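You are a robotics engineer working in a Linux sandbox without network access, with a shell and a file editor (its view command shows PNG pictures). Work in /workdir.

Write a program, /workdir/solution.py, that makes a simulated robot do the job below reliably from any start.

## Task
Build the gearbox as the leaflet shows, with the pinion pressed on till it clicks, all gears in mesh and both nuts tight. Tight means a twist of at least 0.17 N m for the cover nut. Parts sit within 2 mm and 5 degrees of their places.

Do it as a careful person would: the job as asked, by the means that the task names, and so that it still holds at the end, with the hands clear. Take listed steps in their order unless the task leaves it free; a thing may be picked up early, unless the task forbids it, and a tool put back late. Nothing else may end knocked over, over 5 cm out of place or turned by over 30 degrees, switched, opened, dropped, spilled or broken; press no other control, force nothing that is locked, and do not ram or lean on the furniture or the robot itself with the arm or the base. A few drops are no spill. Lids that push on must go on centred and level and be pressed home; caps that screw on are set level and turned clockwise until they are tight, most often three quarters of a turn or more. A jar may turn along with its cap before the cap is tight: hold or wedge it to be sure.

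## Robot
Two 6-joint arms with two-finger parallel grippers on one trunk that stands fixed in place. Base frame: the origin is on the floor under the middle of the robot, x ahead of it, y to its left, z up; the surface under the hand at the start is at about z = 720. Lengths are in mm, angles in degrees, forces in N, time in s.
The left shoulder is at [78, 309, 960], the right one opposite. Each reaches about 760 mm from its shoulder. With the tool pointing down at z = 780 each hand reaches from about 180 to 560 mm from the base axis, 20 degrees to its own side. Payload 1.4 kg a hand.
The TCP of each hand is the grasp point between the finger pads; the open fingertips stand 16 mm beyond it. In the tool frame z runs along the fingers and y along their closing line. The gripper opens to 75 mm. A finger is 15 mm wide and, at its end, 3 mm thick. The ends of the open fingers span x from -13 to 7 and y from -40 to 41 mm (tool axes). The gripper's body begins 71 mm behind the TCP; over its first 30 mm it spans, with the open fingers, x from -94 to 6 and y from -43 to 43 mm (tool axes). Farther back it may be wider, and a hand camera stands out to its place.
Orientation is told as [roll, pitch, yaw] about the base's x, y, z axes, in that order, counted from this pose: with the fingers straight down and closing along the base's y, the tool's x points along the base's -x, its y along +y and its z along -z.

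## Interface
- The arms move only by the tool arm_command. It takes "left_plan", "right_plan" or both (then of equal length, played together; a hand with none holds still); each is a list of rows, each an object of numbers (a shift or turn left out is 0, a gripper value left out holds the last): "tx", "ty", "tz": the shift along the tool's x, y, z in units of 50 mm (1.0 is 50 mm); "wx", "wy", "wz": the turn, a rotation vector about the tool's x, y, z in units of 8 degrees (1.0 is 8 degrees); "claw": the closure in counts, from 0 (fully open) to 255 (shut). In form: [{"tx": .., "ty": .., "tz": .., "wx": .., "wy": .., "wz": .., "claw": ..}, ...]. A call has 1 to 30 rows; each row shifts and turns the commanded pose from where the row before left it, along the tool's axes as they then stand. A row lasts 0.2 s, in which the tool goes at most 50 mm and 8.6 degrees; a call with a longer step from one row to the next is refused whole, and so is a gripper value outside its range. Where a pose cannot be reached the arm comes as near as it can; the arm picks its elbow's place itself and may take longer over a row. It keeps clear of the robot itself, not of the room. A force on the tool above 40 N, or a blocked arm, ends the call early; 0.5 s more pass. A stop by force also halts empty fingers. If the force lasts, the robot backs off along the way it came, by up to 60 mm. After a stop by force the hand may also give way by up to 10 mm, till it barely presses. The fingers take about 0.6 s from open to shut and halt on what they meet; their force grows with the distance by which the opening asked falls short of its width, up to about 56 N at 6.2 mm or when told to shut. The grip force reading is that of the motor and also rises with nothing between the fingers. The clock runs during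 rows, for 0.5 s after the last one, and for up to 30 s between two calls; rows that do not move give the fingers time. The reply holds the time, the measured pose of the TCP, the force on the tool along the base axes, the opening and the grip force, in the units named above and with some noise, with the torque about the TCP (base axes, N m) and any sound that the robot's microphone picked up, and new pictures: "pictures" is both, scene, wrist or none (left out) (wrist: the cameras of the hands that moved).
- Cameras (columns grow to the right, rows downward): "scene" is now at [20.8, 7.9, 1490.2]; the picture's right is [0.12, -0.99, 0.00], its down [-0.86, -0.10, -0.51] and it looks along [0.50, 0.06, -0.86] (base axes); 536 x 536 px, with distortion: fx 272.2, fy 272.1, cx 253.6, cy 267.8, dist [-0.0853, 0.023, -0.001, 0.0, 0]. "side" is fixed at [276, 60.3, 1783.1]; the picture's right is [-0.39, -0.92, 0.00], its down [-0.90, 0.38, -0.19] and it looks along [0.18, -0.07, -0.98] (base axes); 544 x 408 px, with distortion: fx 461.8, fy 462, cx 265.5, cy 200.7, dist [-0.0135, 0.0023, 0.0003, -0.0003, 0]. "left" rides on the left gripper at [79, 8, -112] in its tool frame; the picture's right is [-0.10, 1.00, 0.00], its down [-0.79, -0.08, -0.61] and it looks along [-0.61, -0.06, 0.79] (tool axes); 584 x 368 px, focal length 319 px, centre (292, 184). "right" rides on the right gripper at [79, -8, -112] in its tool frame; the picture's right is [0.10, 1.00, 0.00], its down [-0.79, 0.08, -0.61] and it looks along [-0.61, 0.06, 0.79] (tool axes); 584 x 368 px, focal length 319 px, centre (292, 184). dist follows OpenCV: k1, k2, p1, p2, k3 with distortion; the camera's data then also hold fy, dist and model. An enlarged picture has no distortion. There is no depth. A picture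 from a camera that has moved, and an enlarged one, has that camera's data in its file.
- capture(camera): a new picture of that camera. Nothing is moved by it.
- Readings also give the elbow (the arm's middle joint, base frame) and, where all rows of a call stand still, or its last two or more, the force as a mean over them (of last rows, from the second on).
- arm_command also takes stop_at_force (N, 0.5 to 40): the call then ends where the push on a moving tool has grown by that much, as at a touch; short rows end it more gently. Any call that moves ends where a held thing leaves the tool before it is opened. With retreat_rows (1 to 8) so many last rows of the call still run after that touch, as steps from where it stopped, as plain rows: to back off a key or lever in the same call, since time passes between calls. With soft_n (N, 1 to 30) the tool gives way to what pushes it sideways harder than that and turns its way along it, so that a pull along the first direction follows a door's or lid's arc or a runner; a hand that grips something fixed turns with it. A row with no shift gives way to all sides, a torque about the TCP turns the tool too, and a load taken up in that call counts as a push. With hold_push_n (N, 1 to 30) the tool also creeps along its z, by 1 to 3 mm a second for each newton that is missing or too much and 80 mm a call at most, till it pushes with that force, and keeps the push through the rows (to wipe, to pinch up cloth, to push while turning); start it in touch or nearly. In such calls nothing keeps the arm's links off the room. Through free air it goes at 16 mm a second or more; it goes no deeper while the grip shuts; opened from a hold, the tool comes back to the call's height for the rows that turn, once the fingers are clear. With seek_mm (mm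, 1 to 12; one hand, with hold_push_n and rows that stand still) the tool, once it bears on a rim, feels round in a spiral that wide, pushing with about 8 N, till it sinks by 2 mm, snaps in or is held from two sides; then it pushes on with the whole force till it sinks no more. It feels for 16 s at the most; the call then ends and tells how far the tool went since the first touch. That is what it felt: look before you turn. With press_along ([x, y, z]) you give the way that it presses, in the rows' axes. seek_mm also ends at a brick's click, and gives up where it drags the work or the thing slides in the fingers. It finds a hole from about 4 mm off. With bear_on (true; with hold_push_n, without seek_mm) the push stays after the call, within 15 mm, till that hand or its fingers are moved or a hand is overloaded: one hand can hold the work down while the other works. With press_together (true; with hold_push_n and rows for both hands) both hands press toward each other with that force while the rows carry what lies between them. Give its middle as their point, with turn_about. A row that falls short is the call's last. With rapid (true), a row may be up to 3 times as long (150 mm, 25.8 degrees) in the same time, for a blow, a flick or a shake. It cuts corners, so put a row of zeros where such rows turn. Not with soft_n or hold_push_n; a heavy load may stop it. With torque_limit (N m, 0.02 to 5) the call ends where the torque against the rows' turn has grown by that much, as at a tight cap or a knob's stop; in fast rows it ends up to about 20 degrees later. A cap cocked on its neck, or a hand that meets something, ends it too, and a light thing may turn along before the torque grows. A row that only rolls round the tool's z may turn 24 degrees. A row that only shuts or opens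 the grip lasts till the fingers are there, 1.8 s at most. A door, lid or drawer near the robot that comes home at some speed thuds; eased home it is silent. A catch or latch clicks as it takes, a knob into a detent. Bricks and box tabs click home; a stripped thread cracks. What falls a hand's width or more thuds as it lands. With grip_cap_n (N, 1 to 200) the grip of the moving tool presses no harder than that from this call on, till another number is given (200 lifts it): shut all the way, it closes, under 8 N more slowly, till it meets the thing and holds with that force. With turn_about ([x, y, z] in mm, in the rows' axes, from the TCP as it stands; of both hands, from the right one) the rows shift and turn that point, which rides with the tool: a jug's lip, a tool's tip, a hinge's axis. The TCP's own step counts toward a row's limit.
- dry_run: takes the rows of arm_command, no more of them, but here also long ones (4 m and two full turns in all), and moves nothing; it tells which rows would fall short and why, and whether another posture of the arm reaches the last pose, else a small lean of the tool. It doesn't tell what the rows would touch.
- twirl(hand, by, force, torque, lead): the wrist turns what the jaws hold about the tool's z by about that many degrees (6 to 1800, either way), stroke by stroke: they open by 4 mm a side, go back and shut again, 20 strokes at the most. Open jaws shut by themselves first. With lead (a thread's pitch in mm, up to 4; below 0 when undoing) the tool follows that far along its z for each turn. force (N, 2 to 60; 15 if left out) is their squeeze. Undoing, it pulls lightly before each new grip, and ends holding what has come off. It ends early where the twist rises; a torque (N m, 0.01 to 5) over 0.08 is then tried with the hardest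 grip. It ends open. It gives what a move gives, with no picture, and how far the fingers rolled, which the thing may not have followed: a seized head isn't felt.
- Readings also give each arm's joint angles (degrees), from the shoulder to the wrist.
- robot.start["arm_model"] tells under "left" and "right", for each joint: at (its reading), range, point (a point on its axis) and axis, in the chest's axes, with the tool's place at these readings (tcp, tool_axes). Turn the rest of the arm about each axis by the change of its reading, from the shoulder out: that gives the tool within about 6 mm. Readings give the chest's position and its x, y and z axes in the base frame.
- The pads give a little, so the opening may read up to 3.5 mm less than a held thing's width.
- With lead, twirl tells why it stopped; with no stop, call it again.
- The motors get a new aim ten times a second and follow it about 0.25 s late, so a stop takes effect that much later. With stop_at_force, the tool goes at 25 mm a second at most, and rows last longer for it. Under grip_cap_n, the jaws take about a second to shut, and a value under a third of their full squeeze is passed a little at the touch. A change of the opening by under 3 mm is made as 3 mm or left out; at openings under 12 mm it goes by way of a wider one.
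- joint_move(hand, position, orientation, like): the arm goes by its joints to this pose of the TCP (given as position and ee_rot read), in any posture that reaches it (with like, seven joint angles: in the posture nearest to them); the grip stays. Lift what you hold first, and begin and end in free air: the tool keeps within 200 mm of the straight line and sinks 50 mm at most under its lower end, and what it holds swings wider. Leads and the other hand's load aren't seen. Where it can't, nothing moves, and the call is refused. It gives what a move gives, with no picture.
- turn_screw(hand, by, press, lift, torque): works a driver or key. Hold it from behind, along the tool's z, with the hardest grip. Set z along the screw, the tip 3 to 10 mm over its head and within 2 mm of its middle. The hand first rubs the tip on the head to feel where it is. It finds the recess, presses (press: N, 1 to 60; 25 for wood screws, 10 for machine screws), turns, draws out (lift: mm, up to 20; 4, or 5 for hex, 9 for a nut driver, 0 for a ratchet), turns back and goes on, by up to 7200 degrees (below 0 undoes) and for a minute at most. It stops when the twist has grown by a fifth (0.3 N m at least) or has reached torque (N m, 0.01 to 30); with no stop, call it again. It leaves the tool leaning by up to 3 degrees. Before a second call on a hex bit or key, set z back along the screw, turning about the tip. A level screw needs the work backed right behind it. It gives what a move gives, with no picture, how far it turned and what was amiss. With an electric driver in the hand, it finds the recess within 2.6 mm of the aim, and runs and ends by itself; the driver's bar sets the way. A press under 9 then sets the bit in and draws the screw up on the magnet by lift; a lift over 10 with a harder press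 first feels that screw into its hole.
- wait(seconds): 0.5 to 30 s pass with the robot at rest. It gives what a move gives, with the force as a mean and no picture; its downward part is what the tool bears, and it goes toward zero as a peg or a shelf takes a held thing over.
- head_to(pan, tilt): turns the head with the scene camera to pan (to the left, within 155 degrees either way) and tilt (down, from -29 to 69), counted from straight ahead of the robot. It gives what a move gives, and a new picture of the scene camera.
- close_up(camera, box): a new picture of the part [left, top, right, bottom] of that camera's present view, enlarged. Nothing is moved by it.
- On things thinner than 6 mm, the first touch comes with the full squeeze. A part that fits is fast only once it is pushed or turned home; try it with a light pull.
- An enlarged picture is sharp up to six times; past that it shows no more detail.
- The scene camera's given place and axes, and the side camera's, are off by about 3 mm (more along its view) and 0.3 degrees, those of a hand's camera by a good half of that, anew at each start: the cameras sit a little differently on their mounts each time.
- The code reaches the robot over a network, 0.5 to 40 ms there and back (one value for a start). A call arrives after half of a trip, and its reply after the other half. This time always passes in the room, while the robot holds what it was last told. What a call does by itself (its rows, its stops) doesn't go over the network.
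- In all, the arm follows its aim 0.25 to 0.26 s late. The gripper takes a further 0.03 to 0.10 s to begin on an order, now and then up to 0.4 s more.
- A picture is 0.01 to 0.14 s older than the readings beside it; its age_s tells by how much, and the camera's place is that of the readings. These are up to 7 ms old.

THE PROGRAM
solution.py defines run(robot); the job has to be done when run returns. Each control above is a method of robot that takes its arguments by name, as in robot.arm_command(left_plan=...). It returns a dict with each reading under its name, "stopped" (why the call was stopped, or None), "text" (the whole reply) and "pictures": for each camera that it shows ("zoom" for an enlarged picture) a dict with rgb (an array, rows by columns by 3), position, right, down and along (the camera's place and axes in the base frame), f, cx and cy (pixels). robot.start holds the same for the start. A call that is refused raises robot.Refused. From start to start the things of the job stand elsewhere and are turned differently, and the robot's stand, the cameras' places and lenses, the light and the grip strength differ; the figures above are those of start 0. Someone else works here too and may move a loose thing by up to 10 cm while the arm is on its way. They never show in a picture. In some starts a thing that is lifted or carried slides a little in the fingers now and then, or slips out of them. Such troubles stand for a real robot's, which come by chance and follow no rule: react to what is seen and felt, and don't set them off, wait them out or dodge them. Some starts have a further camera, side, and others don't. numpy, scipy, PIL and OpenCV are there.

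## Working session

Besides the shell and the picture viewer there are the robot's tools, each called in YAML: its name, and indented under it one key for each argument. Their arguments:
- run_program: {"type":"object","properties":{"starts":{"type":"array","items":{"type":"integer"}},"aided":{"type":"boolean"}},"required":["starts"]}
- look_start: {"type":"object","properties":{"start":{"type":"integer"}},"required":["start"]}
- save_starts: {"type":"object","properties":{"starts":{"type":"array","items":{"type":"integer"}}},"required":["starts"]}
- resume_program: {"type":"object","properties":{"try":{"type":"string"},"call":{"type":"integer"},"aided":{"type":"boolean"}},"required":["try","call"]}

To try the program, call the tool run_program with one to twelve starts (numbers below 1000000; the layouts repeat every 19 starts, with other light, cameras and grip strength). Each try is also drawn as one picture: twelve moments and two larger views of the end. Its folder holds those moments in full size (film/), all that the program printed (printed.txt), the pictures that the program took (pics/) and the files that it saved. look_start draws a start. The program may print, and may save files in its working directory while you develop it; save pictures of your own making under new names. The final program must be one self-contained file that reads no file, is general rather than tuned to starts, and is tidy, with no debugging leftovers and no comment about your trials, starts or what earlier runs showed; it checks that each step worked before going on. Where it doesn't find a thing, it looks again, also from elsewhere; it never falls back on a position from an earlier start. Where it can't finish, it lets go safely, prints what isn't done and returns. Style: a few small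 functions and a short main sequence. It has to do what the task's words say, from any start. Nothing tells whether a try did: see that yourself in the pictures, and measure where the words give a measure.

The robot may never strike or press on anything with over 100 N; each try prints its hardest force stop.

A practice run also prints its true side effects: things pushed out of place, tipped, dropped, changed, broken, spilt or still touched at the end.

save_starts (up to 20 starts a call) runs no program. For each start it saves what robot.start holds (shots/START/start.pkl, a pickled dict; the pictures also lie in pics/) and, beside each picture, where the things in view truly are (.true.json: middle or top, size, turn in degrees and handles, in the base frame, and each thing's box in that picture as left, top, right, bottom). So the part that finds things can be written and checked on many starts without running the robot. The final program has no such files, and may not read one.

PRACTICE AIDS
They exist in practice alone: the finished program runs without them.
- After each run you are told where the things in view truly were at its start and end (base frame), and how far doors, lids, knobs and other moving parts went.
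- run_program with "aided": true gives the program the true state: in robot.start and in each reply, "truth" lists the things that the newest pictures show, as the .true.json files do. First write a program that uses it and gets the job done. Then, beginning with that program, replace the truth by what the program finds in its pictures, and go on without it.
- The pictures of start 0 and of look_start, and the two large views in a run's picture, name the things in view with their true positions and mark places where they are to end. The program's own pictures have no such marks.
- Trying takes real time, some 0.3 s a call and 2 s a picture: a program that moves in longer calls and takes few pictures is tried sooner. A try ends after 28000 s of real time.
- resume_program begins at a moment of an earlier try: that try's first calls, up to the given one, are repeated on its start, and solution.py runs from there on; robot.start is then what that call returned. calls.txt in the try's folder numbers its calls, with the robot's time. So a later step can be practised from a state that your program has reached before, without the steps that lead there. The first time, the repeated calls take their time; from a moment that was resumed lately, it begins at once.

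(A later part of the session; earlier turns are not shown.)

```bash
cd /workdir/dev; cat src/c_arm.py
```

```text
# ---------------------------------------------------------------- the arms

JOINTS = [0, 1, 3, 4, 5, 6]
FRICTION = np.array([.28, .55, .42, .38, .48, .36])     # how far a sliding joint trails its command
BACKLASH = np.array([.13, 0, 0, 0, .07, 0])             # how far a link trails its motor
STIFFNESS = np.array([80, 80, 80, 10, 10, 10.])         # N m per radian
JERK = .08                                              # how far off a small step of a joint ends
CARRY = 112                                             # nothing crosses the bench lower than this
FINGERS_DOWN = frame([0, 0, 0], np.diag([-1., 1, -1]))
WRIST = frame([0, 0, -200])
TIP = np.array([2, 0, 15.])                             # between the fingertips, in the tool frame

# A finger in the tool frame with y counted from its pad: the outline that the hand camera sees, and its bulk.
FINGER_RIM = np.array([[7, 15.9, -35], [7, 6.9, -13.5], [7, 2.26, 12.5], [7, 0, 13.15], [-4, 0, 14.7], [-16.9, 0, .2], [-35, 1.35, -19]])
FINGER = np.array([[x, y, z] for z in np.arange(-58, 16, 4.6)
                   for y in (0, np.interp(z, [-58, -35, -13.5, 16], [27, 16, 7.5, 3]))
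                   for x in np.arange(7, np.interp(z, [-58, -50, -36, 0, 16], [-96, -75, -52, -19, -6]), -4)])
PALM = np.array([[x, y, z] for x in np.linspace(-94, 10, 9) for y in np.linspace(-50, 50, 11) for z in (-56, -75)])
CAMERA = np.array([[x, y, z] for x in (30, 50, 70, 100) for y in (-22, -8, 8, 22) for z in (-103, -120, -135)])


def both_fingers(points, opening):
    return [(points + [0, opening / 2, 0]) * [1, side, 1] for side in (1, -1)]


def claw_for(opening):
    return int(np.clip(round(255 * (1 - opening / 75)), 0, 255))


def ramp(rows):
    """The share of a move that is done after each row, gentle at both ends; at full pace it would take so many rows."""
    count = np.arange(int(rows + 3) if rows > 1.5 else int(rows + 1))
    pace = np.minimum(np.minimum(count, count[::-1]) + 1, 3)
    return np.cumsum(pace) / pace.sum()


def hand_at(point, heading, tilt):
    """Tool pose with the fingertips just over the point, closing level and leaning forward along the heading."""
    corner = 5 * np.sin(np.radians(abs(tilt))) + 1
    return upright(*point, heading) @ twist([0, 0, corner, 0, -tilt, 0]) @ FINGERS_DOWN @ frame(-TIP)


class Arm:
    """One arm: its kinematics, what is known of its errors, and motion that allows for its friction."""

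    def __init__(self, robot, side):
        self.robot, self.side = robot, side
        model = robot.start['arm_model'][side]
        chest = frame(robot.start['chest position'], np.transpose(robot.start['chest axes']))
        self.home, self.limits = np.array(model['at'])[JOINTS], np.array(model['range'])[JOINTS]
        self.axes = unit(np.array(model['axis'])[JOINTS] @ chest[:3, :3].T)
        self.points = apply(chest, np.array(model['point'])[JOINTS])
        self.tool = chest @ frame(model['tcp'], Rotation.from_matrix(np.transpose(model['tool_axes'])).as_matrix())
        self.screws = np.zeros((6, 4, 4))
        self.screws[:, :3, :3] = np.cross(np.eye(3), self.axes[:, None])
        self.screws[:, :3, 3] = np.cross(self.points, self.axes)
        self.work = np.eye(4)               # the work frame in the base frame
        self.motors = self.home
        self.lag = np.zeros(6)              # command minus motor
        self.play = np.zeros(6)             # motor minus link
        self.error = np.zeros(6)            # true joint angle minus link, as far as the camera has shown
        self.doubt = np.diag(np.repeat([2., 5], [6, 3]) ** 2)       # covariance of these errors and of a shift of the arm
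        self.free = True                    # whether the last move was through free air
        self.gone = 100                     # how far the joints have turned since the last look
        self.shut = False                   # whether the fingers squeeze
        self.load, self.span = None, 0      # the part in them, and its width between the pads
        self.taken_at = np.eye(4)           # the tool's pose when it was taken
        self.grasp = self.hold = None       # its pose in the tool frame, as gripped and as last seen
        self.read(robot.start)
        self.mount = inv(self.forward(self.motors)[0]) @ camera_pose(robot.start['pictures'][side])

    def forward(self, joints):
        """Tool poses in the base frame, and their change per degree of each joint."""
        angle = np.radians(joints - self.home)[..., None, None]
        links = np.eye(4) + np.sin(angle) * self.screws + (1 - np.cos(angle)) * (self.screws @ self.screws)
        for i in range(1, 6):
            links[..., i, :, :] = links[..., i - 1, :, :] @ links[..., i, :, :]
        pose = links[..., 5, :, :] @ self.tool
        axes = (links[..., :3, :3] @ self.axes[..., None])[..., 0]
        points = (links[..., :3, :3] @ self.points[..., None])[..., 0] + links[..., :3, 3]
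        return pose, np.concatenate([np.radians(np.cross(axes, pose[..., None, :3, 3] - points)), axes], -1).swapaxes(-1, -2)

    def inverse(self, poses, joints):
        """Joint angles for tool poses in the base frame, sought from the given ones, and how far they miss."""
        low, high = self.limits.T + self.error + [[3, 3, 10, 3, 3, 3], [-3] * 6]
        joints = np.broadcast_to(joints, poses.shape[:-2] + (6,)).astype(float)
        for _ in range(30):
            now, slope = self.forward(joints)
            miss = gap(now, poses)
            if np.abs(miss).max() < .002:
                break
            pull = (miss[..., None, :] @ slope)[..., 0, :]
            free = ~((joints <= low) & (pull < 0) | (joints >= high) & (pull > 0))
            slope = slope * free[..., None, :]
            step = np.linalg.solve(slope.swapaxes(-1, -2) @ slope + .01 * np.eye(6), (pull * free)[..., None])[..., 0]
            joints = np.clip(joints + step * 20 / np.maximum(np.abs(step).max(-1, keepdims=True), 20), low, high)
        return joints, norm(miss, axis=-1)

    def read(self, reply):
        """Takes the motors' angles from a reply; the tool's position refines their last digit."""
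        motors = np.array(reply[self.side + '_joint angles'])[JOINTS]
        pose, slope = self.forward(motors)
        miss = reply[self.side + '_position'] - pose[:3, 3]
        motors = motors + np.linalg.solve(slope[:3].T @ slope[:3] + 4 * np.eye(6), slope[:3].T @ miss)
        self.play = np.clip(self.play + motors - self.motors, -BACKLASH, BACKLASH)
        self.gone += norm(motors - self.motors)
        self.motors, self.opening, self.reply = motors, reply[self.side + '_grip_width'], reply

    @property
    def joints(self):
        return self.motors - self.play + self.error

    @property
    def pose(self):
        return inv(self.work) @ self.forward(self.joints)[0]

    @property
    def holding(self):
        return self.load is not None and -4.5 < self.opening - self.span < 2

    def headroom(self, pose):
        """How much higher than at this pose the hand and its load must be to cross the bench."""
        points = np.vstack([FINGER, apply(self.hold, self.load.skin)]) if self.load else FINGER
        return CARRY - apply(pose, points * [1, 0, 1])[:, 2].min()

    @property
    def friction(self):
        """The shoulder rubs the more, the farther the arm is stretched out."""
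        return FRICTION + [0, np.interp(self.motors[1], [5, 50], [0, .45]), 0, 0, 0, 0]

    def seen_at(self, pose):
        """Shares what the camera shows between the joints' errors and a shift of the whole arm (a Kalman step)."""
        self.doubt = self.doubt + np.diag(np.repeat([.05, .5], [6, 3]) ** 2) * (1 + self.gone / 10)
        effect = np.c_[self.forward(self.joints)[1], np.eye(6, 3)]
        gain = self.doubt @ effect.T @ inv(effect @ self.doubt @ effect.T + 1e-4 * np.eye(6))
        for _ in range(3):
            change = gain @ gap(self.forward(self.joints)[0], self.work @ pose)
            self.error, self.work = self.error + change[:6], frame(-change[6:]) @ self.work
        self.doubt, self.gone = self.doubt - gain @ effect @ self.doubt, 0

    def send(self, rows, **options):
        try:
            reply = self.robot.arm_command(**{self.side + '_plan': rows}, **options)
        except self.robot.Refused as refusal:
            raise Setback(str(refusal))
        self.read(reply)
        if reply['stopped'] or 'out of reach' in reply['text']:
            self.lag = np.zeros(6)
            raise Setback(reply['stopped'] or f'the {self.side} hand fell short')
        if self.load and not self.holding:
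            raise Setback(f'the {self.load.name} is no longer in the fingers')
        return reply

    def steps(self, path):
        """The tool's steps between joint angles, in the units of a row."""
        poses = self.forward(path)[0]
        return untwist(inv(poses[:-1]) @ poses[1:]) / [50, 50, 50, 8, 8, 8]

    def command(self, targets, claw=None, **options):
        """Plays joint commands as rows of tool steps."""
        path = np.vstack([self.motors + self.lag, targets])
        longest = 2.9 if options.get('rapid') else .97
        pieces = (norm(self.steps(path).reshape(-1, 2, 3), axis=2).max(1) / longest).astype(int) + 1
        path = np.vstack([path[:1]] + [np.linspace(a, b, n + 1)[1:] for a, b, n in zip(path, path[1:], pieces)])
        rows = [dict(zip(('tx', 'ty', 'tz', 'wx', 'wy', 'wz'), map(float, step))) for step in self.steps(path)] + [{'tx': 0}]
        if claw is not None:
            rows[0]['claw'] = claw
        for first in range(0, len(rows), 30):
            reply = self.send(rows[first:first + 30], **options)
        self.lag = targets[-1] - self.motors
        return reply

    def follow(self, path, free=True, **options):
        """Takes the links along a path of joint angles; each command leads by the friction and backlash."""
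        motors, lag, play, at = self.motors, self.lag, self.play, self.joints
        targets, way = [], np.zeros(6)
        for joints in path:
            go = np.abs(joints - at) > .02
            way = np.where(go, np.sign(joints - at), way)
            lead = np.where(go & self.free & (lag * way > self.friction), lag, way * self.friction)
            lag = np.where(go, lead, lag if self.free else np.clip(lag, -self.friction, self.friction))
            play, at = np.where(go, way * BACKLASH, play), np.where(go, joints, at)
            targets.append(at - self.error + play + lag)
        reply = self.command(targets, **options)
        self.free = free
        if free:
            slid = (way * (self.motors - motors) > .05) | (np.abs(path[-1] - path[0]) > 2)
            self.lag = np.where(slid, way * self.friction, self.lag)
        return reply

    def wind_up(self, wrench):
        """By how much the commands must lead the motors for a force (N) and a torque (N m) on the load."""
        slope = self.slope_at(self.hold[:3, 3] if self.load else TIP)
        return np.degrees(np.degrees(wrench[:3] @ slope[:3]) / 1000 + wrench[3:] @ slope[3:]) / STIFFNESS

    def lean(self, change):
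        """Shifts the joint commands while the hand is in touch with something."""
        self.free = False
        return self.command(self.motors + self.lag + np.outer(np.linspace(0, 1, int(np.abs(change).max() / .8) + 2)[1:], change))

    def touch(self, goal):
        """Goes down to the goal and on till the hand or its load rests lightly on what is there."""
        self.move(raised(goal, -3), 4, free=False)
        self.press(2)

    def press(self, push):
        """Pushes straight down (N) on what the hand touches, or eases off."""
        lag = self.wind_up([0, 0, -push, 0, 0, 0])
        lag[1:3] += np.sign(lag[1:3]) * self.friction[1:3]
        return self.lean(lag - self.lag)

    def slope_at(self, point):
        """How a point that rides on the tool shifts and turns in the work frame per degree of each joint."""
        pose, slope = self.forward(self.joints)
        slope[:3] += np.radians(np.cross(slope[3:].T, pose[:3, :3] @ point)).T
        return np.kron(np.eye(2), self.work[:3, :3].T) @ slope

    def line(self, goal, speed):
        """Joint path for a straight move of the fingertips at speed mm a row."""
        start, end = self.joints, self.inverse(self.work @ goal, self.posture(goal))[0]
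        a, b = apply(self.work @ self.pose, TIP), apply(self.work @ goal, TIP)
        turn = norm(untwist(inv(self.pose) @ goal)[3:])
        rows = max(norm(b - a) / speed, turn / 6, np.abs(end - start).max() / 8)
        share = ramp(rows)[:, None]
        guess = start + share * (end - start)
        poses = self.forward(guess)[0]
        poses[:, :3, 3] = a + share * (b - a) - poses[:, :3, :3] @ TIP
        return self.inverse(poses, guess)[0]

    def posture(self, poses):
        """Rough joint angles for tool poses in the work frame."""
        poses = self.work @ poses
        bearing, heading = bearing_of(poses[..., :3, 3] - self.points[0]), bearing_of(poses[..., :3, 1]) - 90
        way = np.sign(self.axes[0, 2])
        return np.stack(np.broadcast_arrays(way * bearing, 45, 60, 60, 90, way * wrap(bearing - heading)), -1)

    def move(self, goal, speed=35, **options):
        return self.follow(self.line(goal, speed), **options)

    def rise(self):
        """Lifts the fingertips and the load above all that stands on the bench."""
        if self.headroom(self.pose) > 10:
            self.move(raised(self.pose, self.headroom(self.pose)), 20)

    def miss(self, goal, point):
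        """What a point that rides on the tool lacks to its place at the goal, and the turn that is lacking."""
        return gap(self.pose @ frame(point), goal @ frame(point))

    def trim(self, goal, point, weight):
        """A small correction by those joints whose jerks harm the least."""
        slope = self.slope_at(point) * weight[:, None]
        miss, options = self.miss(goal, point) * weight, []
        for used in np.array(list(np.ndindex((2,) * 6))):
            step = np.linalg.lstsq(slope * used, miss, rcond=1e-4)[0]
            options.append((norm(miss - slope @ step) ** 2 + norm(slope * used * JERK) ** 2 + .02 * step @ step, step))
        return self.follow([self.joints + min(options, key=lambda option: option[0])[1]])

    def set_opening(self, width):
        aim, self.shut = self.motors + self.lag, width == 0
        self.send([{'claw': claw_for(width)}])
        self.lag = aim - self.motors
```

```bash
cd /workdir/dev; cat src/d_bench.py
```

```text
# ---------------------------------------------------------------- the bench

MAT_HEIGHT = 740
PARKS = {'left': ([230, 450, 960], 20), 'right': ([230, -450, 960], -20)}
SHELF = 215, 875        # the hand camera keeps ahead of or above the robot's own shelf (base frame)
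TRUNK = 200             # and the wrist so far from the robot's axis
TILTS, BACK_TILTS = (0, 10, 18, 25, 30, 35, 40), (-15, -30, -45)
AWKWARD, BLOCKED = 25, 100      # efforts
STANDING = np.array([2, 2, 0, 0, 0, 3.])        # how a thing that rests on the board may be off
MOUNTED = np.array([.3, .3, 1.5, 0, 0, 3])      # and one that sits on its pin or in its hole


# A way to take a part. The grip is a tool pose, counted from its stance; the width between the pads may be unknown.
Plan = namedtuple('Plan', 'cost arm grip opening width')


def cheapest(plans):
    return min(plans, key=lambda plan: plan.cost)


class Part(Body):
    """A loose part: its seat (y, z) on the housing, how far over the seat it meets its pin or hole,
    the height and width at which it is gripped, and how high its foot stands on the board."""

    def __init__(self, name, solids, seat, entry, grip, width, stand=0):
        super().__init__(name, solids)
        self.seat, self.entry, self.grip, self.width, self.stand = upright(0, *seat), entry, grip, width, stand
        self.skin = np.vstack([skin(solid) for solid in solids if solid.top > solid.bottom])
        self.slim = self.height > 2.5 * self.radius
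        self.rest = 90 if self.slim else np.degrees(np.arctan(solids[0].bottom / self.radius))      # its lean on the bare mat
        self.slack = {'axle': 6, 'pillar': 6, 'nut': entry}.get(name, 3)     # seen higher over its seat, it is not on
        self.placed = self.fallen = False
        self.fast = name not in ('pinion', 'nut')       # these two must first click or be tightened
        self.up = UP            # and look alike from both faces, so this keeps track of where their top points
        self.failed = []        # headings at which a hand has tried in vain
        self.before = []        # the head's sights when it last stood waiting
        self.waited_at = None

    @property
    def stance(self):
        """The pose, less a round part's turn about its own axis."""
        origin, axis = self.pose[:3, 3], self.pose[:3, 2]
        return turned(frame(origin), origin, axis) if self.round and lean_of(self.pose) < 155 else self.pose

    @property
    def askew(self):
        return lean_of(self.pose) > 3

    @property
    def lying(self):
        return self.slim and lean_of(self.pose) > 55

    @property
    def inverted(self):
        return not self.fast and self.pose[:3, 2] @ self.up < 0

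    def reversed(self, pose):
        return pose @ twist([*2 * self.centre, 180, 0, 0])

    def ways(self, leans, pitch=20):
        """Poses round the origin in which the part may have come to rest."""
        if self.round:
            ways = [upright(yaw=yaw) @ twist([0, 0, 0, lean, 0, 0]) for lean in leans for yaw in range(0, 360 if lean % 180 else 1, pitch)]
        else:
            ways = [upright(yaw=yaw) @ upright(y=y) for yaw in range(0, 360, 8) for y in range(-60, 61, 15)]
        return [way @ frame(-self.centre) for way in ways]

    def grips_across(self, headings, tilt, shares):
        """Tool poses for taking the part as it lies, a rod at so many shares of its length."""
        points = self.middle + np.outer(np.subtract(shares, .5) * self.height if self.slim else 0, self.pose[:3, 2])
        depth = self.radius if self.slim else min(self.middle[2] - apply(self.pose, self.skin)[:, 2].min(), 9)
        return np.array([hand_at(point - (depth - 1) * UP, heading, tilt) for point in points for heading in headings])

    @property
    def racked(self):
        return self.name == 'axle' and norm(self.pose[:3, 3] - RACK_HOLES, axis=1).min() < 3

    @property
    def mounted(self):
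        """Whether it is on its pin or in its hole, at whatever height."""
        return self.pose is not None and norm((self.pose - self.seat)[:2, 3]) < 3 and lean_of(self.pose) < 8

    @property
    def seated(self):
        return self.mounted and not self.inverted and (self.pose - self.seat)[2, 3] < self.slack


def parts_list():
    """The parts in the leaflet's order."""
    gears = zip(('white gear', 'yellow gear', 'red gear'), (28, 30, 32), (LIGHT, YELLOW, RED), BUSHES, BUSH_TOPS)
    return [Part('pinion', PINION, (SPINDLE, 35), 10, 2.5, 21),
            *[Part('axle', AXLE, (y, 24), top - 24, 38, 6, 3) for y, top in zip(BUSHES[:3], BUSH_TOPS)],
            *[Part(name, compound(teeth, tint), (y, top), 82 - top, 8, 21) for name, teeth, tint, y, top in gears],
            Part('blue gear', OUTPUT, (BUSHES[3], BUSH_TOPS[3] - 16), 16, 24, 18, 2),
            *[Part('pillar', PILLAR, (y, DECK), STUD_TOP - DECK, 26, 14) for y in STUDS],
            Part('cover', COVER, (0, LID - 5), 19.6, -1, 34, 7),
            *[Part('nut', NUT, (y, LID), 8, 3, 23.4) for y in STUDS]]


class Bench:
    """The board, the housing, the parts and the arms, as last seen."""

    def __init__(self, robot):
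        self.robot, self.parts = robot, parts_list()
        self.arms = [Arm(robot, side) for side in PARKS]
        self.board = Body('board', [MAT] + FIXTURES, np.eye(4), GRID)
        self.housing = Body('housing', HOUSING, np.eye(4))
        self.work, self.view = np.eye(4), robot.start['pictures']['scene']
        self.sights = []        # the latest from the head

    @property
    def bodies(self):
        for arm in self.arms:
            if arm.load:
                arm.load.pose = arm.pose @ arm.hold
        return [self.board, self.housing] + [part for part in self.parts if part.pose is not None]

    @property
    def undone(self):
        return [part for part in self.parts if not (part.placed and part.fast)]

    def park(self, arm):
        place, heading = PARKS[arm.side]
        goal = inv(arm.work) @ hand_at(place, heading, 0)
        if norm(untwist(inv(goal) @ arm.pose)) > 30:
            arm.rise()
            arm.move(goal, 42)

    def head_sight(self, box):
        picture = self.robot.close_up(camera='scene', box=[float(v) for v in box])['pictures']['zoom']
        return Sight(picture, inv(self.work) @ camera_pose(picture))

    def align(self, sight, pivot, doubt):
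        """Corrects the pose of a sight's camera by the board and the housing."""
        for rough in (True, False):
            marks = np.vstack([sight.marks(body, self.bodies) for body in (self.board, self.housing)])
            fit = sight.fit(marks, pivot, doubt, rough)
            sight.camera = inv(fit.pose) @ sight.camera
        return fit

    def find_board(self):
        """Sets the work frame from the whole view of the head camera, turning the head if the board is not in it."""
        spots = lattice([480, 0, MAT_HEIGHT], [260, 300], 10, np.arange(-180, 180, 6))
        for pan in (None, 0, 25, -25):
            if pan is not None:
                self.view = self.robot.head_to(pan=pan, tilt=55)['pictures']['scene']
            sight = self.head_sight([0, 0, *self.view['rgb'].shape[1::-1]])
            fit = sight.find(Body('board', [HOUSING[0], MAT]), spots, 10, [], np.array([8, 8, 5, .3, .3, 3]), 4)
            if fit.quality > .3:
                self.work = fit.pose
                return fit
        raise Setback('the board is nowhere to be seen')

    def head_sights(self):
        """Two enlarged views from the head that cover the mat."""
        whole = Sight(self.view, inv(self.work) @ camera_pose(self.view))
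        sights = []
        for side in (-1, 1):
            corners = whole.pixels([[x, side * y, z] for x in (-205, 125) for y in (-30, 315) for z in (0, 50)])
            sights.append(self.head_sight([*corners.min(0), *corners.max(0)]))
            self.align(sights[-1], np.eye(4), np.array([5, 5, 5, .5, .5, 1.5]))
        return sights

    def spots_for(self, part):
        """Sets of places where the part could stand, each with their pitch and how far the part may be off."""
        if part is self.undone[0]:
            yield np.array([[*part.seat[:2, 3], part.seat[2, 3] + height, 0] for height in (0, 6, 9)]), 1, MOUNTED
        if part.name == 'axle':
            places = [(np.c_[RACK_HOLES, np.zeros(3)], 1)]
        elif part.round:
            places = [(lattice([MAT.x, 0, part.stand], [MAT.half_x, MAT.half_y], 2), 2)]
        else:
            places = [(lattice([MAT.x, 0, z], [MAT.half_x, MAT.half_y], 6, np.arange(0, 360, 4)), 6) for z in (part.stand, 0)]
        for spots, pitch in places:
            for body in self.bodies[bool(part.stand):]:
                bulky = (body.sizes[:, 3] > 2.6) & (body.sizes[:, 6] > 0)
                spots = spots[body.distance(spots[:, :3])[:, bulky].min(1) > part.sizes[0, 2] - 2]
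            yield spots, pitch, STANDING * pitch / 2

    def seek(self, part, sights):
        """Looks for a part all over the board."""
        best = Fit(None, .55 if part.radius < 15 else .45, None)
        large = [body for body in self.bodies[1:] if body.radius > 100]
        for spots, pitch, doubt in self.spots_for(part):
            for sight in sights:
                seen = spots[sight.shows(spots[:, :3] + [-part.sizes[0, 2], 0, part.height], large)]
                if len(seen):
                    best = max(best, sight.find(part, seen, pitch, self.bodies, doubt, 4), key=lambda fit: fit.quality)
            if best.quality > .7:
                break
        part.pose = best.pose

    def survey(self):
        """Checks from the head that each loose part is where it was, and seeks the others, large ones first."""
        for arm in self.arms:
            self.park(arm)
        self.sights = self.head_sights()
        loose = [part for part in self.parts if not part.placed]
        for part in loose:
            if part.pose is not None and (part.askew or not any(self.refind(sight, part, 2, .5) for sight in self.sights)):
                part.pose = None
        for part in sorted(loose, key=lambda part: -part.radius):
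            if part.pose is None:
                self.seek(part, self.sights)

    def take_stock(self):
        self.survey()
        for part in self.parts:
            if part.pose is not None:
                part.before, part.waited_at = self.sights, part.middle

    def landings(self, part, near):
        """Where something has changed since the part stood waiting, with the sights that show it; likely places first."""
        patches, found = [], []
        for before, sight in zip(part.before, self.sights):
            eye = sight.camera[:3, 3]
            for ray in sight.changes(before):
                points = eye + ray * ((np.arange(100, TABLE + 2, -1) - eye[2]) / ray[2])[:, None]
                clear = np.min([body.distance(points)[:, 0] for body in self.bodies if body.radius > 20], 0) > 6
                point = points[np.cumprod(clear).sum() - 1]
                emptied = norm((point - part.waited_at)[:2]) < 25
                patches.append(((emptied, norm((point - near)[:2])), sight, point))
        for _, sight, point in sorted(patches, key=lambda patch: patch[0]):
            if all(norm(point - other) > 12 for _, other in found):
                found.append((sight, point))
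        return found

    def match(self, solids, pose, sights, doubt, rough=True):
        """Fits solids that may lie in any way to several sights at once; the first must have changed where they are."""
        model = Body('', solids, pose)
        views = [(sight, sight.marks(model, self.bodies)) for sight in sights]
        fit = fit_views(views, frame(model.middle), np.array(doubt), rough)
        changed = sights[0].sample(sights[0].changed, apply(fit.pose, views[0][1][:, :3]))
        return Fit(fit.pose @ pose, fit.quality - .6 * max(.75 - changed.sum() / max(len(changed), 1), 0), fit.spread)

    def unrest(self, part, pose):
        """How far a part at this pose would sink into what is there, or hover over it on one side."""
        points = apply(pose, part.skin)
        gaps = np.min([points[:, 2] - TABLE] + [body.distance(points).min(1) for body in self.bodies], 0)
        sides = (points - apply(pose, part.centre))[:, :2] @ [[1, 0, -1, 0], [0, 1, 0, -1]] > -3
        return np.abs(np.where(sides, gaps[:, None], np.inf).min(0)).max()

    def best_rest(self, part, poses, sights, doubt):
        """Narrows poses down to the one that fits the sights best and in which the part could rest."""
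        plain = [toothless(solid) for solid in part.solids]
        poses = sorted(poses, key=lambda pose: -sights[0].sample(sights[0].changed, apply(pose, part.skin)).mean())[:120]
        for count, share in ((8, 1), (3, .6), (1, .3), (1, .2), (1, .2)):
            fine = share < .3
            if fine and part.solids[0].teeth:
                poses = [poses[0] @ upright(yaw=yaw) for yaw in range(0, 180, 2)]
            fits = [self.match(part.solids if fine else plain, pose, sights, share * np.array(doubt), not fine) for pose in poses]
            fits = [fit._replace(quality=fit.quality - .03 * max(self.unrest(part, fit.pose) - 2, 0)) for fit in fits]
            fits.sort(key=lambda fit: -fit.quality)
            poses = [fit.pose for fit in fits[:count]]
        return fits[0]

    def rest_on_ray(self, part, point, sights, leans):
        """Fits a part that leans about so along the first sight's ray to a point."""
        ray = unit(sights[0].camera[:3, 3] - point)
        plain = [toothless(solid) for solid in part.solids]
        fits = [self.match(plain, frame(point + 8 * ray) @ way, sights[:1], [5, 5, 0, 8, 8, 8]) for way in part.ways(leans)]
        fits.sort(key=lambda fit: -fit.quality)
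        poses = [frame(depth * ray) @ fit.pose for fit in fits[:14] for depth in range(-16, 33, 8)]
        return self.best_rest(part, poses, sights, [3, 3, 3, 8, 8, 8])

    def seek_fallen(self, part, point, sights):
        """Fits a part near a point in all the ways in which it may lie."""
        if part.radius < 15:
            ray = sights[0].camera[:3, 3] - point
            poses = [frame(point + (floor + height - point[2]) / ray[2] * ray) @ way @ upright(z=along)
                     for floor in (TABLE, 0, DECK, LID) for lean, height in ((0, part.centre[2]), (90, part.radius))
                     for way in part.ways([lean], 10) for along in ((-15, 0, 15) if part.slim and lean else (0,))]
            fit, rare = self.best_rest(part, poses, sights, [4, 4, 0, 0, 0, 4]), (0, 25, 50, 70, 90)
        else:
            fit, rare = self.rest_on_ray(part, point, sights, (0, 15, 30, 50)), (90, 115, 135, 180)
        if part.round:
            other = self.rest_on_ray(part, point, sights, rare)
            fit = other if other.quality > fit.quality + .04 else fit
        if part.radius < 15:
            fit = fit._replace(pose=min(fit.pose, part.reversed(fit.pose), key=lean_of))
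        marks = sights[0].marks(Body('', part.solids, fit.pose), self.bodies)
        now, then = (sight.fit(marks, fit.pose, np.zeros(6)).quality for sight in (sights[0], part.before[self.sights.index(sights[0])]))
        return fit._replace(quality=fit.quality - max(then - .7 * now, 0))      # edges that were there before are not the part's

    def set_up(self):
        for arm in self.arms:
            self.calibrate(arm)
            self.park(arm)
        self.find_board()
        for arm in self.arms:
            arm.work = self.work
        self.survey()
        for name in ('axle', 'pillar', 'nut'):
            alike = [part for part in self.parts if part.name == name]
            poses = sorted((part.pose for part in alike), key=lambda pose: np.inf if pose is None else -pose[1, 3])
            for part, pose in zip(alike, poses):
                part.pose = pose

    def calibrate(self, arm):
        """Finds from the open fingers how the camera sits on the hand."""
        sight = Sight(self.robot.start['pictures'][arm.side], arm.mount)
        left, right = both_fingers(FINGER_RIM, 75)
        marks = strokes(np.r_[left[:-1], right[1:]], np.r_[left[1:], right[:-1]], -LIGHT, STEP, 2)
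        fit = sight.fit(marks, np.eye(4), np.array([2, 2, 2, .15, .15, .15]), True)
        arm.mount = inv(fit.pose) @ arm.mount
        return fit

    def hand_sight(self, arm, picture):
        hand = [apply(arm.pose, points) for points in both_fingers(FINGER, arm.opening + 1) + [PALM * [1, 1.5, 1]]]
        return Sight(picture, arm.pose @ arm.mount, hand)

    def look(self, arm):
        """Takes a picture with the hand camera and learns from it where the hand truly is."""
        picture = self.robot.capture(camera=arm.side)['pictures'][arm.side]
        best, start = Fit(None, .3, None), arm.pose @ arm.mount
        sight = self.hand_sight(arm, picture)
        for gone, afresh in ((min(arm.gone, 60), True), (60, False), (120, True), (120, False), (200, True)):
            sight.camera = start if afresh else sight.camera
            fit = self.align(sight, frame(apply(arm.pose, TIP)), np.repeat([1.2 + .08 * gone, .3 + .025 * gone], 3))
            if fit.quality > best.quality + .03:
                best = fit._replace(pose=sight.camera)
            if best.quality > .65:
                break
        if best.pose is None:
            raise Setback('the hand camera cannot make out the board')
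        arm.seen_at(best.pose @ inv(arm.mount))
        return self.hand_sight(arm, picture)

    def refind(self, sight, part, reach, least=.4):
        """Looks for a resting part within reach of where it was; tells whether it is there."""
        pose, others = part.pose, [body for body in self.bodies if body is not part]
        if part.askew:
            pivot = upright(*part.middle, bearing_of(pose[:3, 2]))
            fit = sight.fit(sight.marks(part, others), pivot, np.array([.7, reach / 2, .2, .3, .3, reach / 2]), True)
            fit = fit._replace(pose=fit.pose @ pose)
        else:
            doubt = MOUNTED if part.mounted else STANDING * [.1, .1, 0, 0, 0, 1] if part.racked else STANDING
            spots = lattice(pose[:3, 3], reach if doubt is STANDING else 0, 1, [yaw_of(pose)])
            fit = sight.find(part, spots, 1, others, doubt, 2 if len(spots) > 1 else 0)
        if fit.quality > least:
            part.pose = fit.pose
        return fit.quality > least

    def height_of(self, sight, part, guess):
        """How high over its seat a part stands on its pin or in its hole."""
        part.pose = raised(part.seat, guess) @ upright(yaw=yaw_of(part.pose))
        if not self.refind(sight, part, 0, .3):
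            raise Setback(f'the {part.name} is not at its place')
        return (part.pose - part.seat)[2, 3]

    def check_hold(self, sight, arm, fresh=False):
        """Measures how the part sits in the fingers: about as it was gripped, unless it has slid far since."""
        part, pose = arm.load, arm.pose
        arm.hold = arm.grasp
        pivot = upright(*apply(pose, TIP), yaw_of(pose @ FINGERS_DOWN))
        marks = sight.marks(part, self.bodies)
        fit = sight.fit(marks, pivot, np.array([.4, .3, .2, .2, .5, 4] if fresh else [.4, .3, 2, .2, 1, 1]), True)
        slid = fit if fresh else sight.fit(marks, pivot, np.array([.4, .3, 5, .2, 6, 1]), True)
        if slid.quality > max(fit.quality + .2, .5):
            arm.hold = arm.grasp = inv(pose) @ slid.pose @ part.pose
        elif fit.quality > .3:
            arm.hold = inv(pose) @ fit.pose @ part.pose
        return fit, slid

    def gaps(self, poses, opening, but):
        """The least gap between the hand at each pose and each solid on the bench."""
        points = np.vstack(both_fingers(FINGER, opening) + [PALM, CAMERA])
        points = points @ poses[:, :3, :3].swapaxes(1, 2) + poses[:, None, :3, 3]
        gaps = []
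        for body in self.bodies:
            if body is not but:
                near = (points[..., 2] < body.pose[2, 3] + body.height + 20) & (norm(points[..., :2] - body.pose[:2, 3], axis=-1) < body.radius + 30)
                gap = np.full(near.shape + (len(body.solids),), 20, np.float32)
                gap[near] = body.distance(points[near])
                gaps.append(gap.min(1))
        return np.hstack(gaps)

    def effort(self, arm, poses, opening, part):
        """How awkward it is for the arm to stand at each pose and to rise from it."""
        cost = (np.degrees(poses[:, 2, 1]) / 15) ** 2
        for heading in part.failed:
            cost += 2 * np.exp(-(wrap(bearing_of(poses[:, :3, 1]) - 90 - heading) / 25) ** 2)
        for rise in (0, CARRY + part.grip + 15 - poses[0, 2, 3]):
            joints, miss = arm.inverse(arm.work @ raised(poses, rise), arm.posture(poses))
            room = np.minimum(joints - arm.limits[:, 0], arm.limits[:, 1] - joints).min(1)
            cost += (np.maximum(60 - joints[:, 2], 0) / 30) ** 2 + (joints[:, 5] / 110) ** 2
            tool = arm.forward(joints - arm.error)[0]
            camera, wrist = (tool @ arm.mount)[:, :3, 3], (tool @ WRIST)[:, :3, 3]
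            cost += (np.maximum(TRUNK - norm(wrist[:, :2], axis=1), 0) / 5) ** 2
            cost += (np.maximum(np.minimum(SHELF[0] - camera[:, 0], SHELF[1] - camera[:, 2]), 0) / 5) ** 2
            cost[(miss > .5) | (room < 7) | (joints[:, 2] < 20)] = np.inf
        able = np.isfinite(cost)
        if able.any():
            gaps = self.gaps(poses[able], opening, part)
            cost[able] += (np.maximum(6 - gaps, 0) ** 2).sum(1) / 5 + BLOCKED * (gaps.min(1) < .3)
        return cost

    def setting_effort(self, arm, part, hold):
        """The yaws at which a part that is held so can go on, and the effort of each; a nut needs room to turn on."""
        yaws = np.arange(-180, 180, 5) if part.round else [0]
        poses = np.array([part.seat @ upright(yaw=yaw) @ inv(hold) for yaw in yaws])
        cost = self.effort(arm, poses, part.width + 7, part)
        if part.name == 'nut':
            cost = np.max([np.roll(cost, steps) for steps in range(11)], 0)
        return yaws, cost

    def plan(self, part):
        """How a part is best taken for its seat."""
        if part.lying:
            return self.plan_lying(part)
        plans, unsure = [], np.interp(lean_of(part.pose), [35, 45, 70, 75], [0, AWKWARD, AWKWARD, BLOCKED]) + BLOCKED * part.inverted
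        for arm in self.arms:
            for tilt in TILTS + BACK_TILTS * int(part.askew):
                if part.round:
                    grips = np.array([hand_at([0, 0, part.grip], heading, tilt) for heading in range(-120, 121, 5)])
                    put = self.setting_effort(arm, part, inv(grips[0]))[1].min()
                else:
                    grips = np.array([hand_at([0, y, max(part.grip, 1 - part.pose[2, 3])], heading, tilt)
                                      for heading in (-90, 90) for y in range(-50, 51, 10)])
                    put = self.effort(arm, part.seat @ grips, part.width + 7, part) + (grips[:, 1, 3] / 40) ** 2
                tools = part.stance @ grips
                slant = ((tilt - 10) ** 2 + (lean_of(tools @ FINGERS_DOWN) - 10) ** 2) / 800
                costs = self.effort(arm, tools, part.width + 14, part) + put + slant + unsure
                plans.append(Plan(costs.min(), arm, grips[np.argmin(costs)], part.width + 14, part.width))
        return cheapest(plans)

    def plan_lying(self, part):
        """How a lying rod is best taken for its seat; either end may serve as its foot."""
        options = []
        for part.pose, arm, tilt in product((part.pose, part.reversed(part.pose)), self.arms, TILTS):
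            tools = part.grips_across([bearing_of(-part.pose[:3, 2])], tilt, (.5, .62, .74))
            costs = sum(self.effort(arm, tools, part.width + room, part) for room in (0, 14)) + ((tilt - 30) / 20) ** 2
            for tool, cost in zip(tools, costs):
                put = self.setting_effort(arm, part, inv(tool) @ part.pose)[1].min() if cost < AWKWARD else 0
                options.append((cost + put, arm, part.pose, tool))
        cost, arm, part.pose, tool = min(options, key=lambda option: option[0])
        return Plan(cost + AWKWARD * (part.middle[2] > part.radius + .5), arm, inv(part.stance) @ tool, part.width + 14, part.width)

    def plan_laying_out(self, part):
        """How a part is best taken from wherever it lies: square to its axis, and so that the hand can turn it the right way up."""
        plans, top = [], part.pose[:3, 2] * (-1 if part.inverted else 1)
        for off, arm, tilt in product((0, -20, 20, -45, 45) + (-70, 70, 90) * (not part.slim), self.arms, TILTS + BACK_TILTS):
            tools = part.grips_across(bearing_of(top) + off + np.array([0, 180]), tilt, (.1, .3, .5, .7, .9))
            skew = np.arcsin(min(abs(tools[0, :3, 1] @ top), 1))
            width = 2 * part.radius * np.cos(skew) + (30 if part.slim else part.height) * np.sin(skew)
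            left_over = np.degrees(np.arccos(np.clip(-tools[:, :3, 2] @ top, -1, 1))) - part.rest - TILTS[-1]
            off_centre = norm((tools @ frame(TIP))[:, :2, 3] - part.middle[:2], axis=1)
            costs = self.effort(arm, tools, width, part) + ((tilt - 10) / 20) ** 2
            costs += np.maximum(left_over, 0) / 4 + off_centre / 8 + 40 * skew
            for room in (6, 14) if costs.min() < BLOCKED else (14,):
                total = costs + self.effort(arm, tools, width + room, part) + 14 - room
                plans.append(Plan(total.min(), arm, inv(part.stance) @ tools[np.argmin(total)], width + room, None))
        return cheapest(plans)

    def free_spot(self, arm):
        """The tool pose that lays the load on the mat as nearly at rest as can be, where it is easy to take again."""
        part, tools = arm.load, []
        for tilt in range(-50, TILTS[-1] + 1):
            tool = hand_at([0, 0, 0], 0, tilt)
            tools.append(raised(tool, -apply(tool @ arm.hold, part.skin)[:, 2].min()))
        tool = min(tools, key=lambda tool: abs(lean_of(tool @ arm.hold) - part.rest) + 100 * (apply(tool, PALM)[:, 2].min() < 5))
        spots = np.array([upright(*spot) for spot in lattice([MAT.x, 0, 0], [120, 210], 30, range(0, 360, 30))])
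        points = apply(tool @ arm.hold, part.skin[::7])
        for body in self.bodies:
            if body is not part:
                spots = spots[[body.distance(apply(spot, points))[:, body.sizes[:, 6] > 0].min() > 10 for spot in spots]]
        seated = hand_at(.74 * part.height * UP, 0, -55) if part.slim else hand_at(part.grip * UP, 0, 20)
        foot = -(tool @ arm.hold)[:3, 2]
        again = hand_at(UP, 0 if part.slim or foot[2] < -.5 else bearing_of(foot), 35)
        later = [self.effort(other, spots @ again, part.width + 14, part) + self.setting_effort(other, part, inv(seated))[1].min()
                 for other in self.arms]
        costs = self.effort(arm, raised(spots @ tool, 3), arm.span + 7, part) + np.minimum(np.min(later, 0), AWKWARD)
        return spots[np.argmin(costs + norm(spots[:, :2, 3] - MAT[:2], axis=1) / 100)] @ tool

    def plan_strokes(self, nut):
        """The arm that turns a nut best, its pose where a stroke begins, and the angle of a stroke."""
        options, headings = [], np.arange(150, -151, -5)
        for arm in self.arms:
            for tilt in TILTS:
                poses = np.array([nut.seat @ hand_at([0, 0, nut.grip], heading, tilt) for heading in headings])
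                easy = np.r_[False, self.effort(arm, poses, nut.width + 12, nut) < 3, False]
                for first, end in np.flatnonzero(np.diff(easy)).reshape(-1, 2):
                    angle = min(headings[first] - headings[end - 1], 200)
                    options.append((angle - 1.5 * abs(tilt - 10), arm, poses[first], angle))
        if not options:
            raise Setback('no hand can turn the nut')
        return max(options, key=lambda option: option[0])[1:]
```

```bash
cd /workdir/dev; cat src/e_steps.py src/f_main.py
```

```text
# ---------------------------------------------------------------- taking and setting down

FLEX = 1.5      # how much deeper than the truth the joints read while the hand bears on something


def travel(bench, arm, goal, opening=None):
    """Rises, crosses the bench and stops high over the goal."""
    for other in bench.arms:
        if other is not arm:
            bench.park(other)
    arm.rise()
    arm.move(raised(goal, max(arm.headroom(goal), 25)), claw=None if opening is None else claw_for(opening))


def settle(arm, goal, within):
    """Moves to the goal and corrects by the joints' readings."""
    arm.move(goal, 6)
    for _ in range(4):
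        if norm(arm.miss(goal, TIP)[:3]) < within:
            break
        arm.trim(goal, TIP, np.array([1, 1, 1, .7, .7, .7]))


def peer(bench, part, point):
    """Sights of a point from its left and from its right, by whichever hands get there best."""
    sights, views = [], np.array([(heading, tilt) for heading in range(10, 111, 10) for tilt in (0, 10, 20, 30)])
    for side in (-1, 1):
        poses = np.array([upright(*point[:2], CARRY, side * heading) @ hand_at([-50 - 2 * tilt, 0, 0], 0, tilt) for heading, tilt in views])
        costs = np.array([bench.effort(arm, poses, 75, part) + (((views - [65, 0]) / 25) ** 2).sum(1) for arm in bench.arms])
        if costs.min() < BLOCKED:
            arm = bench.arms[costs.min(1).argmin()]
            travel(bench, arm, raised(poses[costs.min(0).argmin()], -25), 75)
            sights.append(bench.look(arm))
    return sights


def search(bench, part, near):
    """Looks with the hand cameras for a part that may have fallen."""
    best, part.pose = Fit(part.pose, .35, None), None
    for sight, point in bench.landings(part, near)[:5]:
        fit = bench.seek_fallen(part, point, [sight] + peer(bench, part, point))
        best = max(best, fit, key=lambda fit: fit.quality)
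        if best.quality > .5:
            break
    part.pose = best.pose
    for arm, side in zip(bench.arms, (1, -1)):
        for y, heading in ((150, -45), (200, 10)):
            if part.pose is None:
                travel(bench, arm, hand_at([-60, side * y, 0], side * heading, 10))
                bench.seek(part, [bench.look(arm)])
    if part.pose is None:
        raise Setback(f'the {part.name} is nowhere to be seen')


def locate(bench, part):
    """Sees anew where everything is. The head alone is not trusted with a fallen part, nor where a hand has just failed."""
    last = np.zeros(3) if part.pose is None else part.middle
    bench.survey()
    if not part.mounted and (part.fallen or part.pose is None or norm(part.middle - last) < 15):
        search(bench, part, last)


def pick(bench, part, plan):
    """Takes a part from where it rests, and returns the arm."""
    arm, grip = plan.arm, plan.grip
    travel(bench, arm, part.stance @ grip, plan.opening)
    bench.look(arm)
    clear, places = min(part.height, 45) - part.grip + 6, []
    for height, reach in ((clear + 18, 8), (clear, 3), (0, 3), (0, 3), (0, 3)):
        if height:
            arm.move(raised(part.stance @ grip, height), 15)
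        else:
            settle(arm, part.stance @ grip, 1.2)
        if bench.refind(bench.look(arm), part, reach, .3 if places or part.askew else .4):
            places.append(part.pose[:3, 3].copy())
        elif height:
            raise Setback(f'the {part.name} is not where it was')
        part.pose[:3, 3] = np.median(places[:3], 0)
        if norm(arm.miss(part.stance @ grip, TIP)[:3]) < 1.8:
            break
    if part.lying:
        arm.touch(part.stance @ grip)
    arm.set_opening(0)
    sight = bench.look(arm)
    hold = inv(arm.pose) @ part.pose
    point = apply(hold, [0, 0, part.grip])
    arm.load, arm.span = part, plan.width or max(arm.opening, 6)
    arm.hold = arm.grasp = upright(y=-point[1]) @ turned(hold, point, hold[:3, 2] * [1, abs(hold[1, 2]) > .8, 1])      # the pads centre it
    if not arm.holding:
        raise Setback(f'the fingers missed the {part.name}')
    bench.check_hold(sight, arm, fresh=True)
    arm.grasp, arm.taken_at = arm.hold, arm.pose
    arm.move(raised(arm.pose, 25), 6)
    return arm


def fetch(bench, part):
    """Takes a part so that it can go on, and returns the arm. One that lies awkwardly is first laid out on the mat."""
    if part.pose is None:
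        raise Setback(f'the {part.name} has not been seen')
    for laid_out in range(3):
        plan = bench.plan(part)
        if plan.cost < (AWKWARD if part.round and part.askew and not laid_out else BLOCKED):
            return pick(bench, part, plan)
        plan = cheapest([plan, bench.plan_laying_out(part)]) if part.round else plan
        if plan.cost >= BLOCKED:
            break
        lay_out(bench, part, plan)
    raise Setback(f'no hand can bring the {part.name} to its place')


def lay_out(bench, part, plan):
    """Takes a part to a free spot on the mat, and turns it toward its right way up in doing so."""
    inverted = part.inverted
    arm = pick(bench, part, plan)
    if inverted:
        arm.hold = arm.grasp = part.reversed(arm.hold)
    set_down(bench, arm, bench.free_spot(arm))
    part.up = part.pose[:3, 2]
    locate(bench, part)


def seat_goal(arm, yaw, height):
    """The tool pose that holds the load upright over its seat."""
    return arm.load.seat @ upright(z=height, yaw=yaw) @ inv(arm.hold)


def offset_of(arm):
    """Where the load's foot is, counted from its seat."""
    return (inv(arm.load.seat) @ arm.pose @ arm.hold)[:3, 3]


def meshing_yaw(bench, sight, part, yaw):
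    """The nearest yaw at which a gear's teeth stand over the gaps of the gear that drives it."""
    gears = [gear for gear in bench.parts if gear.solids[0].teeth]
    if part not in gears[1:]:
        return yaw
    driver, teeth = gears[gears.index(part) - 1], part.solids[0].teeth
    bench.refind(sight, driver, 1)
    return yaw + wrap(-yaw_of(driver.pose) * 12 / teeth - yaw, 360 / teeth)


def offer(bench, arm):
    """Brings the load to high over its pin or hole; returns the yaw at which it is to go on."""
    part = arm.load
    yaws, cost = bench.setting_effort(arm, part, arm.hold)
    if cost.min() > 1.5 * BLOCKED:
        raise Setback(f'the {part.name} cannot go on as it is held')
    yaw = yaws[np.argmin(cost)]
    travel(bench, arm, seat_goal(arm, yaw, part.entry))
    sight = bench.look(arm)
    bench.check_hold(sight, arm)
    return meshing_yaw(bench, sight, part, yaw)


def feel(bench, arm):
    """Bears on the rim and nudges the load toward its hole; tells whether it sank in."""
    started = arm.load.entry - (1 if arm.load.name == 'nut' else 3)
    arm.press(5)
    for _ in range(8):
        offset = offset_of(arm)
        if offset[2] < started - FLEX or norm(offset[:2]) > 5:
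            break
        arm.lean(arm.wind_up([*-.45 * unit(offset[:2]), 0, 0, 0, 0]))
    bench.look(arm)
    return offset_of(arm)[2] < started and norm(offset_of(arm)[:2]) < 5


def enter(bench, arm, yaw):
    """Starts the load on its pin or in its hole. The camera judges distance least well, so later tries vary it."""
    part = arm.load
    for farther in (0, 0, 2, -4, 6, -8, 4):
        arm.grasp = frame(farther * unit(TIP - arm.mount[:3, 3])) @ arm.grasp
        for _ in range(3):
            arm.move(seat_goal(arm, yaw, part.entry + 7), 8)
            bench.check_hold(bench.look(arm), arm)
            if norm(offset_of(arm) - [0, 0, part.entry + 7]) < 5:
                break
        for _ in range(3):
            arm.move(seat_goal(arm, yaw, part.entry - 3), 3, free=False)
            if offset_of(arm)[2] < part.entry + 1:
                break
        if norm(offset_of(arm)[:2]) < 4 and feel(bench, arm):
            return
        arm.press(0)
    part.failed.append(yaw_of(arm.pose @ FINGERS_DOWN))
    raise Setback(f'the {part.name} does not find its hole')


def lower(bench, arm, yaw):
    """Slides the load down to its seat, turning it to and fro where it is held up."""
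    for turn in (0, 0, 5, -5, 9, -9) if arm.load.solids[0].teeth else (0, 0, 0):
        arm.move(seat_goal(arm, yaw + turn, -2), 6, free=False)
        arm.press(5)
        bench.check_hold(bench.look(arm), arm)
        if offset_of(arm)[2] < (3 if arm.load.name == 'pinion' else 1):
            return
    if arm.load.solids[0].teeth or offset_of(arm)[2] > arm.load.entry / 2:
        raise Setback(f'the {arm.load.name} does not go down')


def press_home(arm):
    """Presses the pinion harder and harder; tells whether it has clicked."""
    return any('snap' in arm.press(push)['text'] for push in (12, 16, 20, 23, 26))


def will_not_fasten(part):
    """The setback of a pinion or nut that stays loose; after a fall, that means it is upside down."""
    part.up = -UP if part.fallen else UP
    return Setback(f'the {part.name} does not get fast')


def release(arm):
    part = arm.load
    arm.press(0)
    part.pose, arm.load = arm.pose @ arm.hold, None
    arm.set_opening(arm.span + 7)
    arm.move(raised(arm.pose, 25), 6)


def put_on(bench, arm):
    """Sets the load in its place and checks that it stays there."""
    part = arm.load
    yaw = offer(bench, arm)
    enter(bench, arm, yaw)
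    if part.name == 'nut':
        swing(arm, part, arm.pose, -50, 5, free=False)
    else:
        lower(bench, arm, yaw)
    if part.name == 'pinion':
        part.fast = press_home(arm)
    release(arm)
    if part.name == 'pinion' and not part.fast:
        raise will_not_fasten(part)
    bench.height_of(bench.look(arm), part, part.entry - 2 if part.name == 'nut' else 0)
    part.placed = part.seated
    if not part.placed:
        raise Setback(f'the {part.name} stands too high')


def set_down(bench, arm, goal):
    """Puts the load down off the housing."""
    travel(bench, arm, goal)
    for _ in range(2):
        bench.look(arm)
        arm.move(raised(goal, 22), 10)
    arm.touch(goal)
    release(arm)


# ---------------------------------------------------------------- the nuts

PITCH = 1
SNUG, TIGHT = .15, .25      # N m


def swing(arm, nut, pose, angle, pace, **options):
    """Turns the hand from the pose about the nut's stud, along the thread, at pace degrees a row."""
    turns = angle * ramp(abs(angle) / pace)
    poses = np.array([nut.seat @ upright(z=PITCH * turn / 360, yaw=turn) @ inv(nut.seat) @ pose for turn in turns])
    return arm.follow(arm.inverse(arm.work @ poses, arm.posture(poses))[0], rapid=pace > 8, **options)


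def meets_twist(arm, nut, angle, pace, limit):
    """Turns the gripped nut clockwise; tells whether the twist rose to the limit on the way."""
    try:
        reply = swing(arm, nut, arm.pose, -angle, pace, free=False, torque_limit=limit)
    except Setback as stop:
        if 'torque' not in str(stop):
            raise
        return True
    return reply[arm.side + '_torque'][2] > limit


def grip_nut(bench, arm, nut, start):
    """Shuts the fingers on a nut on its stud; returns how far it still has to go down."""
    height = bench.height_of(bench.look(arm), nut, (nut.pose - nut.seat)[2, 3])
    if norm(arm.miss(raised(start, height), TIP)[:3]) > 2.7:
        settle(arm, raised(start, height), 2)
    arm.set_opening(0)
    if abs(arm.opening - nut.width) > 3:
        raise Setback('the fingers missed the nut')
    return height


def tighten(bench, nut):
    """Runs a nut down stroke by stroke, and with a fresh grip turns it slowly till it is tight."""
    arm, start, angle = bench.plan_strokes(nut)
    height, snug = nut.pose[2, 3] - nut.seat[2, 3], False
    travel(bench, arm, start, nut.width + 12)
    for lift in (15, 0):
        bench.look(arm)
        arm.move(raised(start, height + lift), 8)
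    for _ in range(int(1.5 * 360 * nut.entry / PITCH / angle)):
        height = grip_nut(bench, arm, nut, start)
        if snug and height < 2:
            nut.fast = snug = meets_twist(arm, nut, 40, 2, TIGHT)
        else:
            snug = meets_twist(arm, nut, angle, 14, SNUG)
        arm.set_opening(nut.width + 12)
        if nut.fast:
            return arm.move(raised(arm.pose, 25), 6)
        back = wrap(yaw_of(start @ inv(arm.pose)) - 150) + 150
        swing(arm, nut, nut.seat @ upright(z=height - back / 180, yaw=-back) @ inv(nut.seat) @ start, back, 15)
    raise will_not_fasten(nut)



# ---------------------------------------------------------------- the job

def clear_hands(bench, keep):
    """Lifts the hands off the work; a part that is still held is kept or put back."""
    for arm in bench.arms:
        if arm.load and not arm.holding:
            arm.load.pose, arm.load.fallen, arm.load.up, arm.load = arm.pose @ arm.hold, True, UP, None
        if arm.shut and not arm.load:
            arm.set_opening(max(arm.opening, bench.undone[0].width) + 7)
        arm.rise()
        if arm.load and not keep:
            set_down(bench, arm, arm.taken_at)


def recover(bench, part, keep):
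    """After a setback, sees anew where everything is, unless the part is still in the hand."""
    clear_hands(bench, keep)
    if not any(arm.load for arm in bench.arms):
        part.placed = False
        locate(bench, part)
        part.placed = part.seated and (part.fast or part.name == 'nut')


def build_in(bench, part):
    """Does the leaflet's step for one part, trying again after a setback."""
    for attempt in range(10):
        try:
            if attempt:
                recover(bench, part, keep=attempt % 3 > 0)
            else:
                bench.take_stock()
            if not part.placed:
                put_on(bench, next((arm for arm in bench.arms if arm.load), None) or fetch(bench, part))
            if not part.fast:
                tighten(bench, part)
            return
        except Setback as setback:
            print(f'Setback with the {part.name}: {setback}.')
    raise Setback(f'the {part.name} could not be built in')


def withdraw(bench):
    """Puts back what is still held and takes both hands away."""
    for _ in range(3):
        try:
            clear_hands(bench, keep=False)
            for arm in bench.arms:
                bench.park(arm)
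            return
        except Setback as setback:
            print(f'Setback while withdrawing: {setback}.')


def run(robot):
    bench = Bench(robot)
    try:
        bench.set_up()
        for part in bench.parts:
            build_in(bench, part)
        print('The gearbox is built.')
    except Setback as setback:
        print(f'Stopped, as {setback}. Not done: {", ".join(part.name for part in bench.undone)}.')
    withdraw(bench)
```

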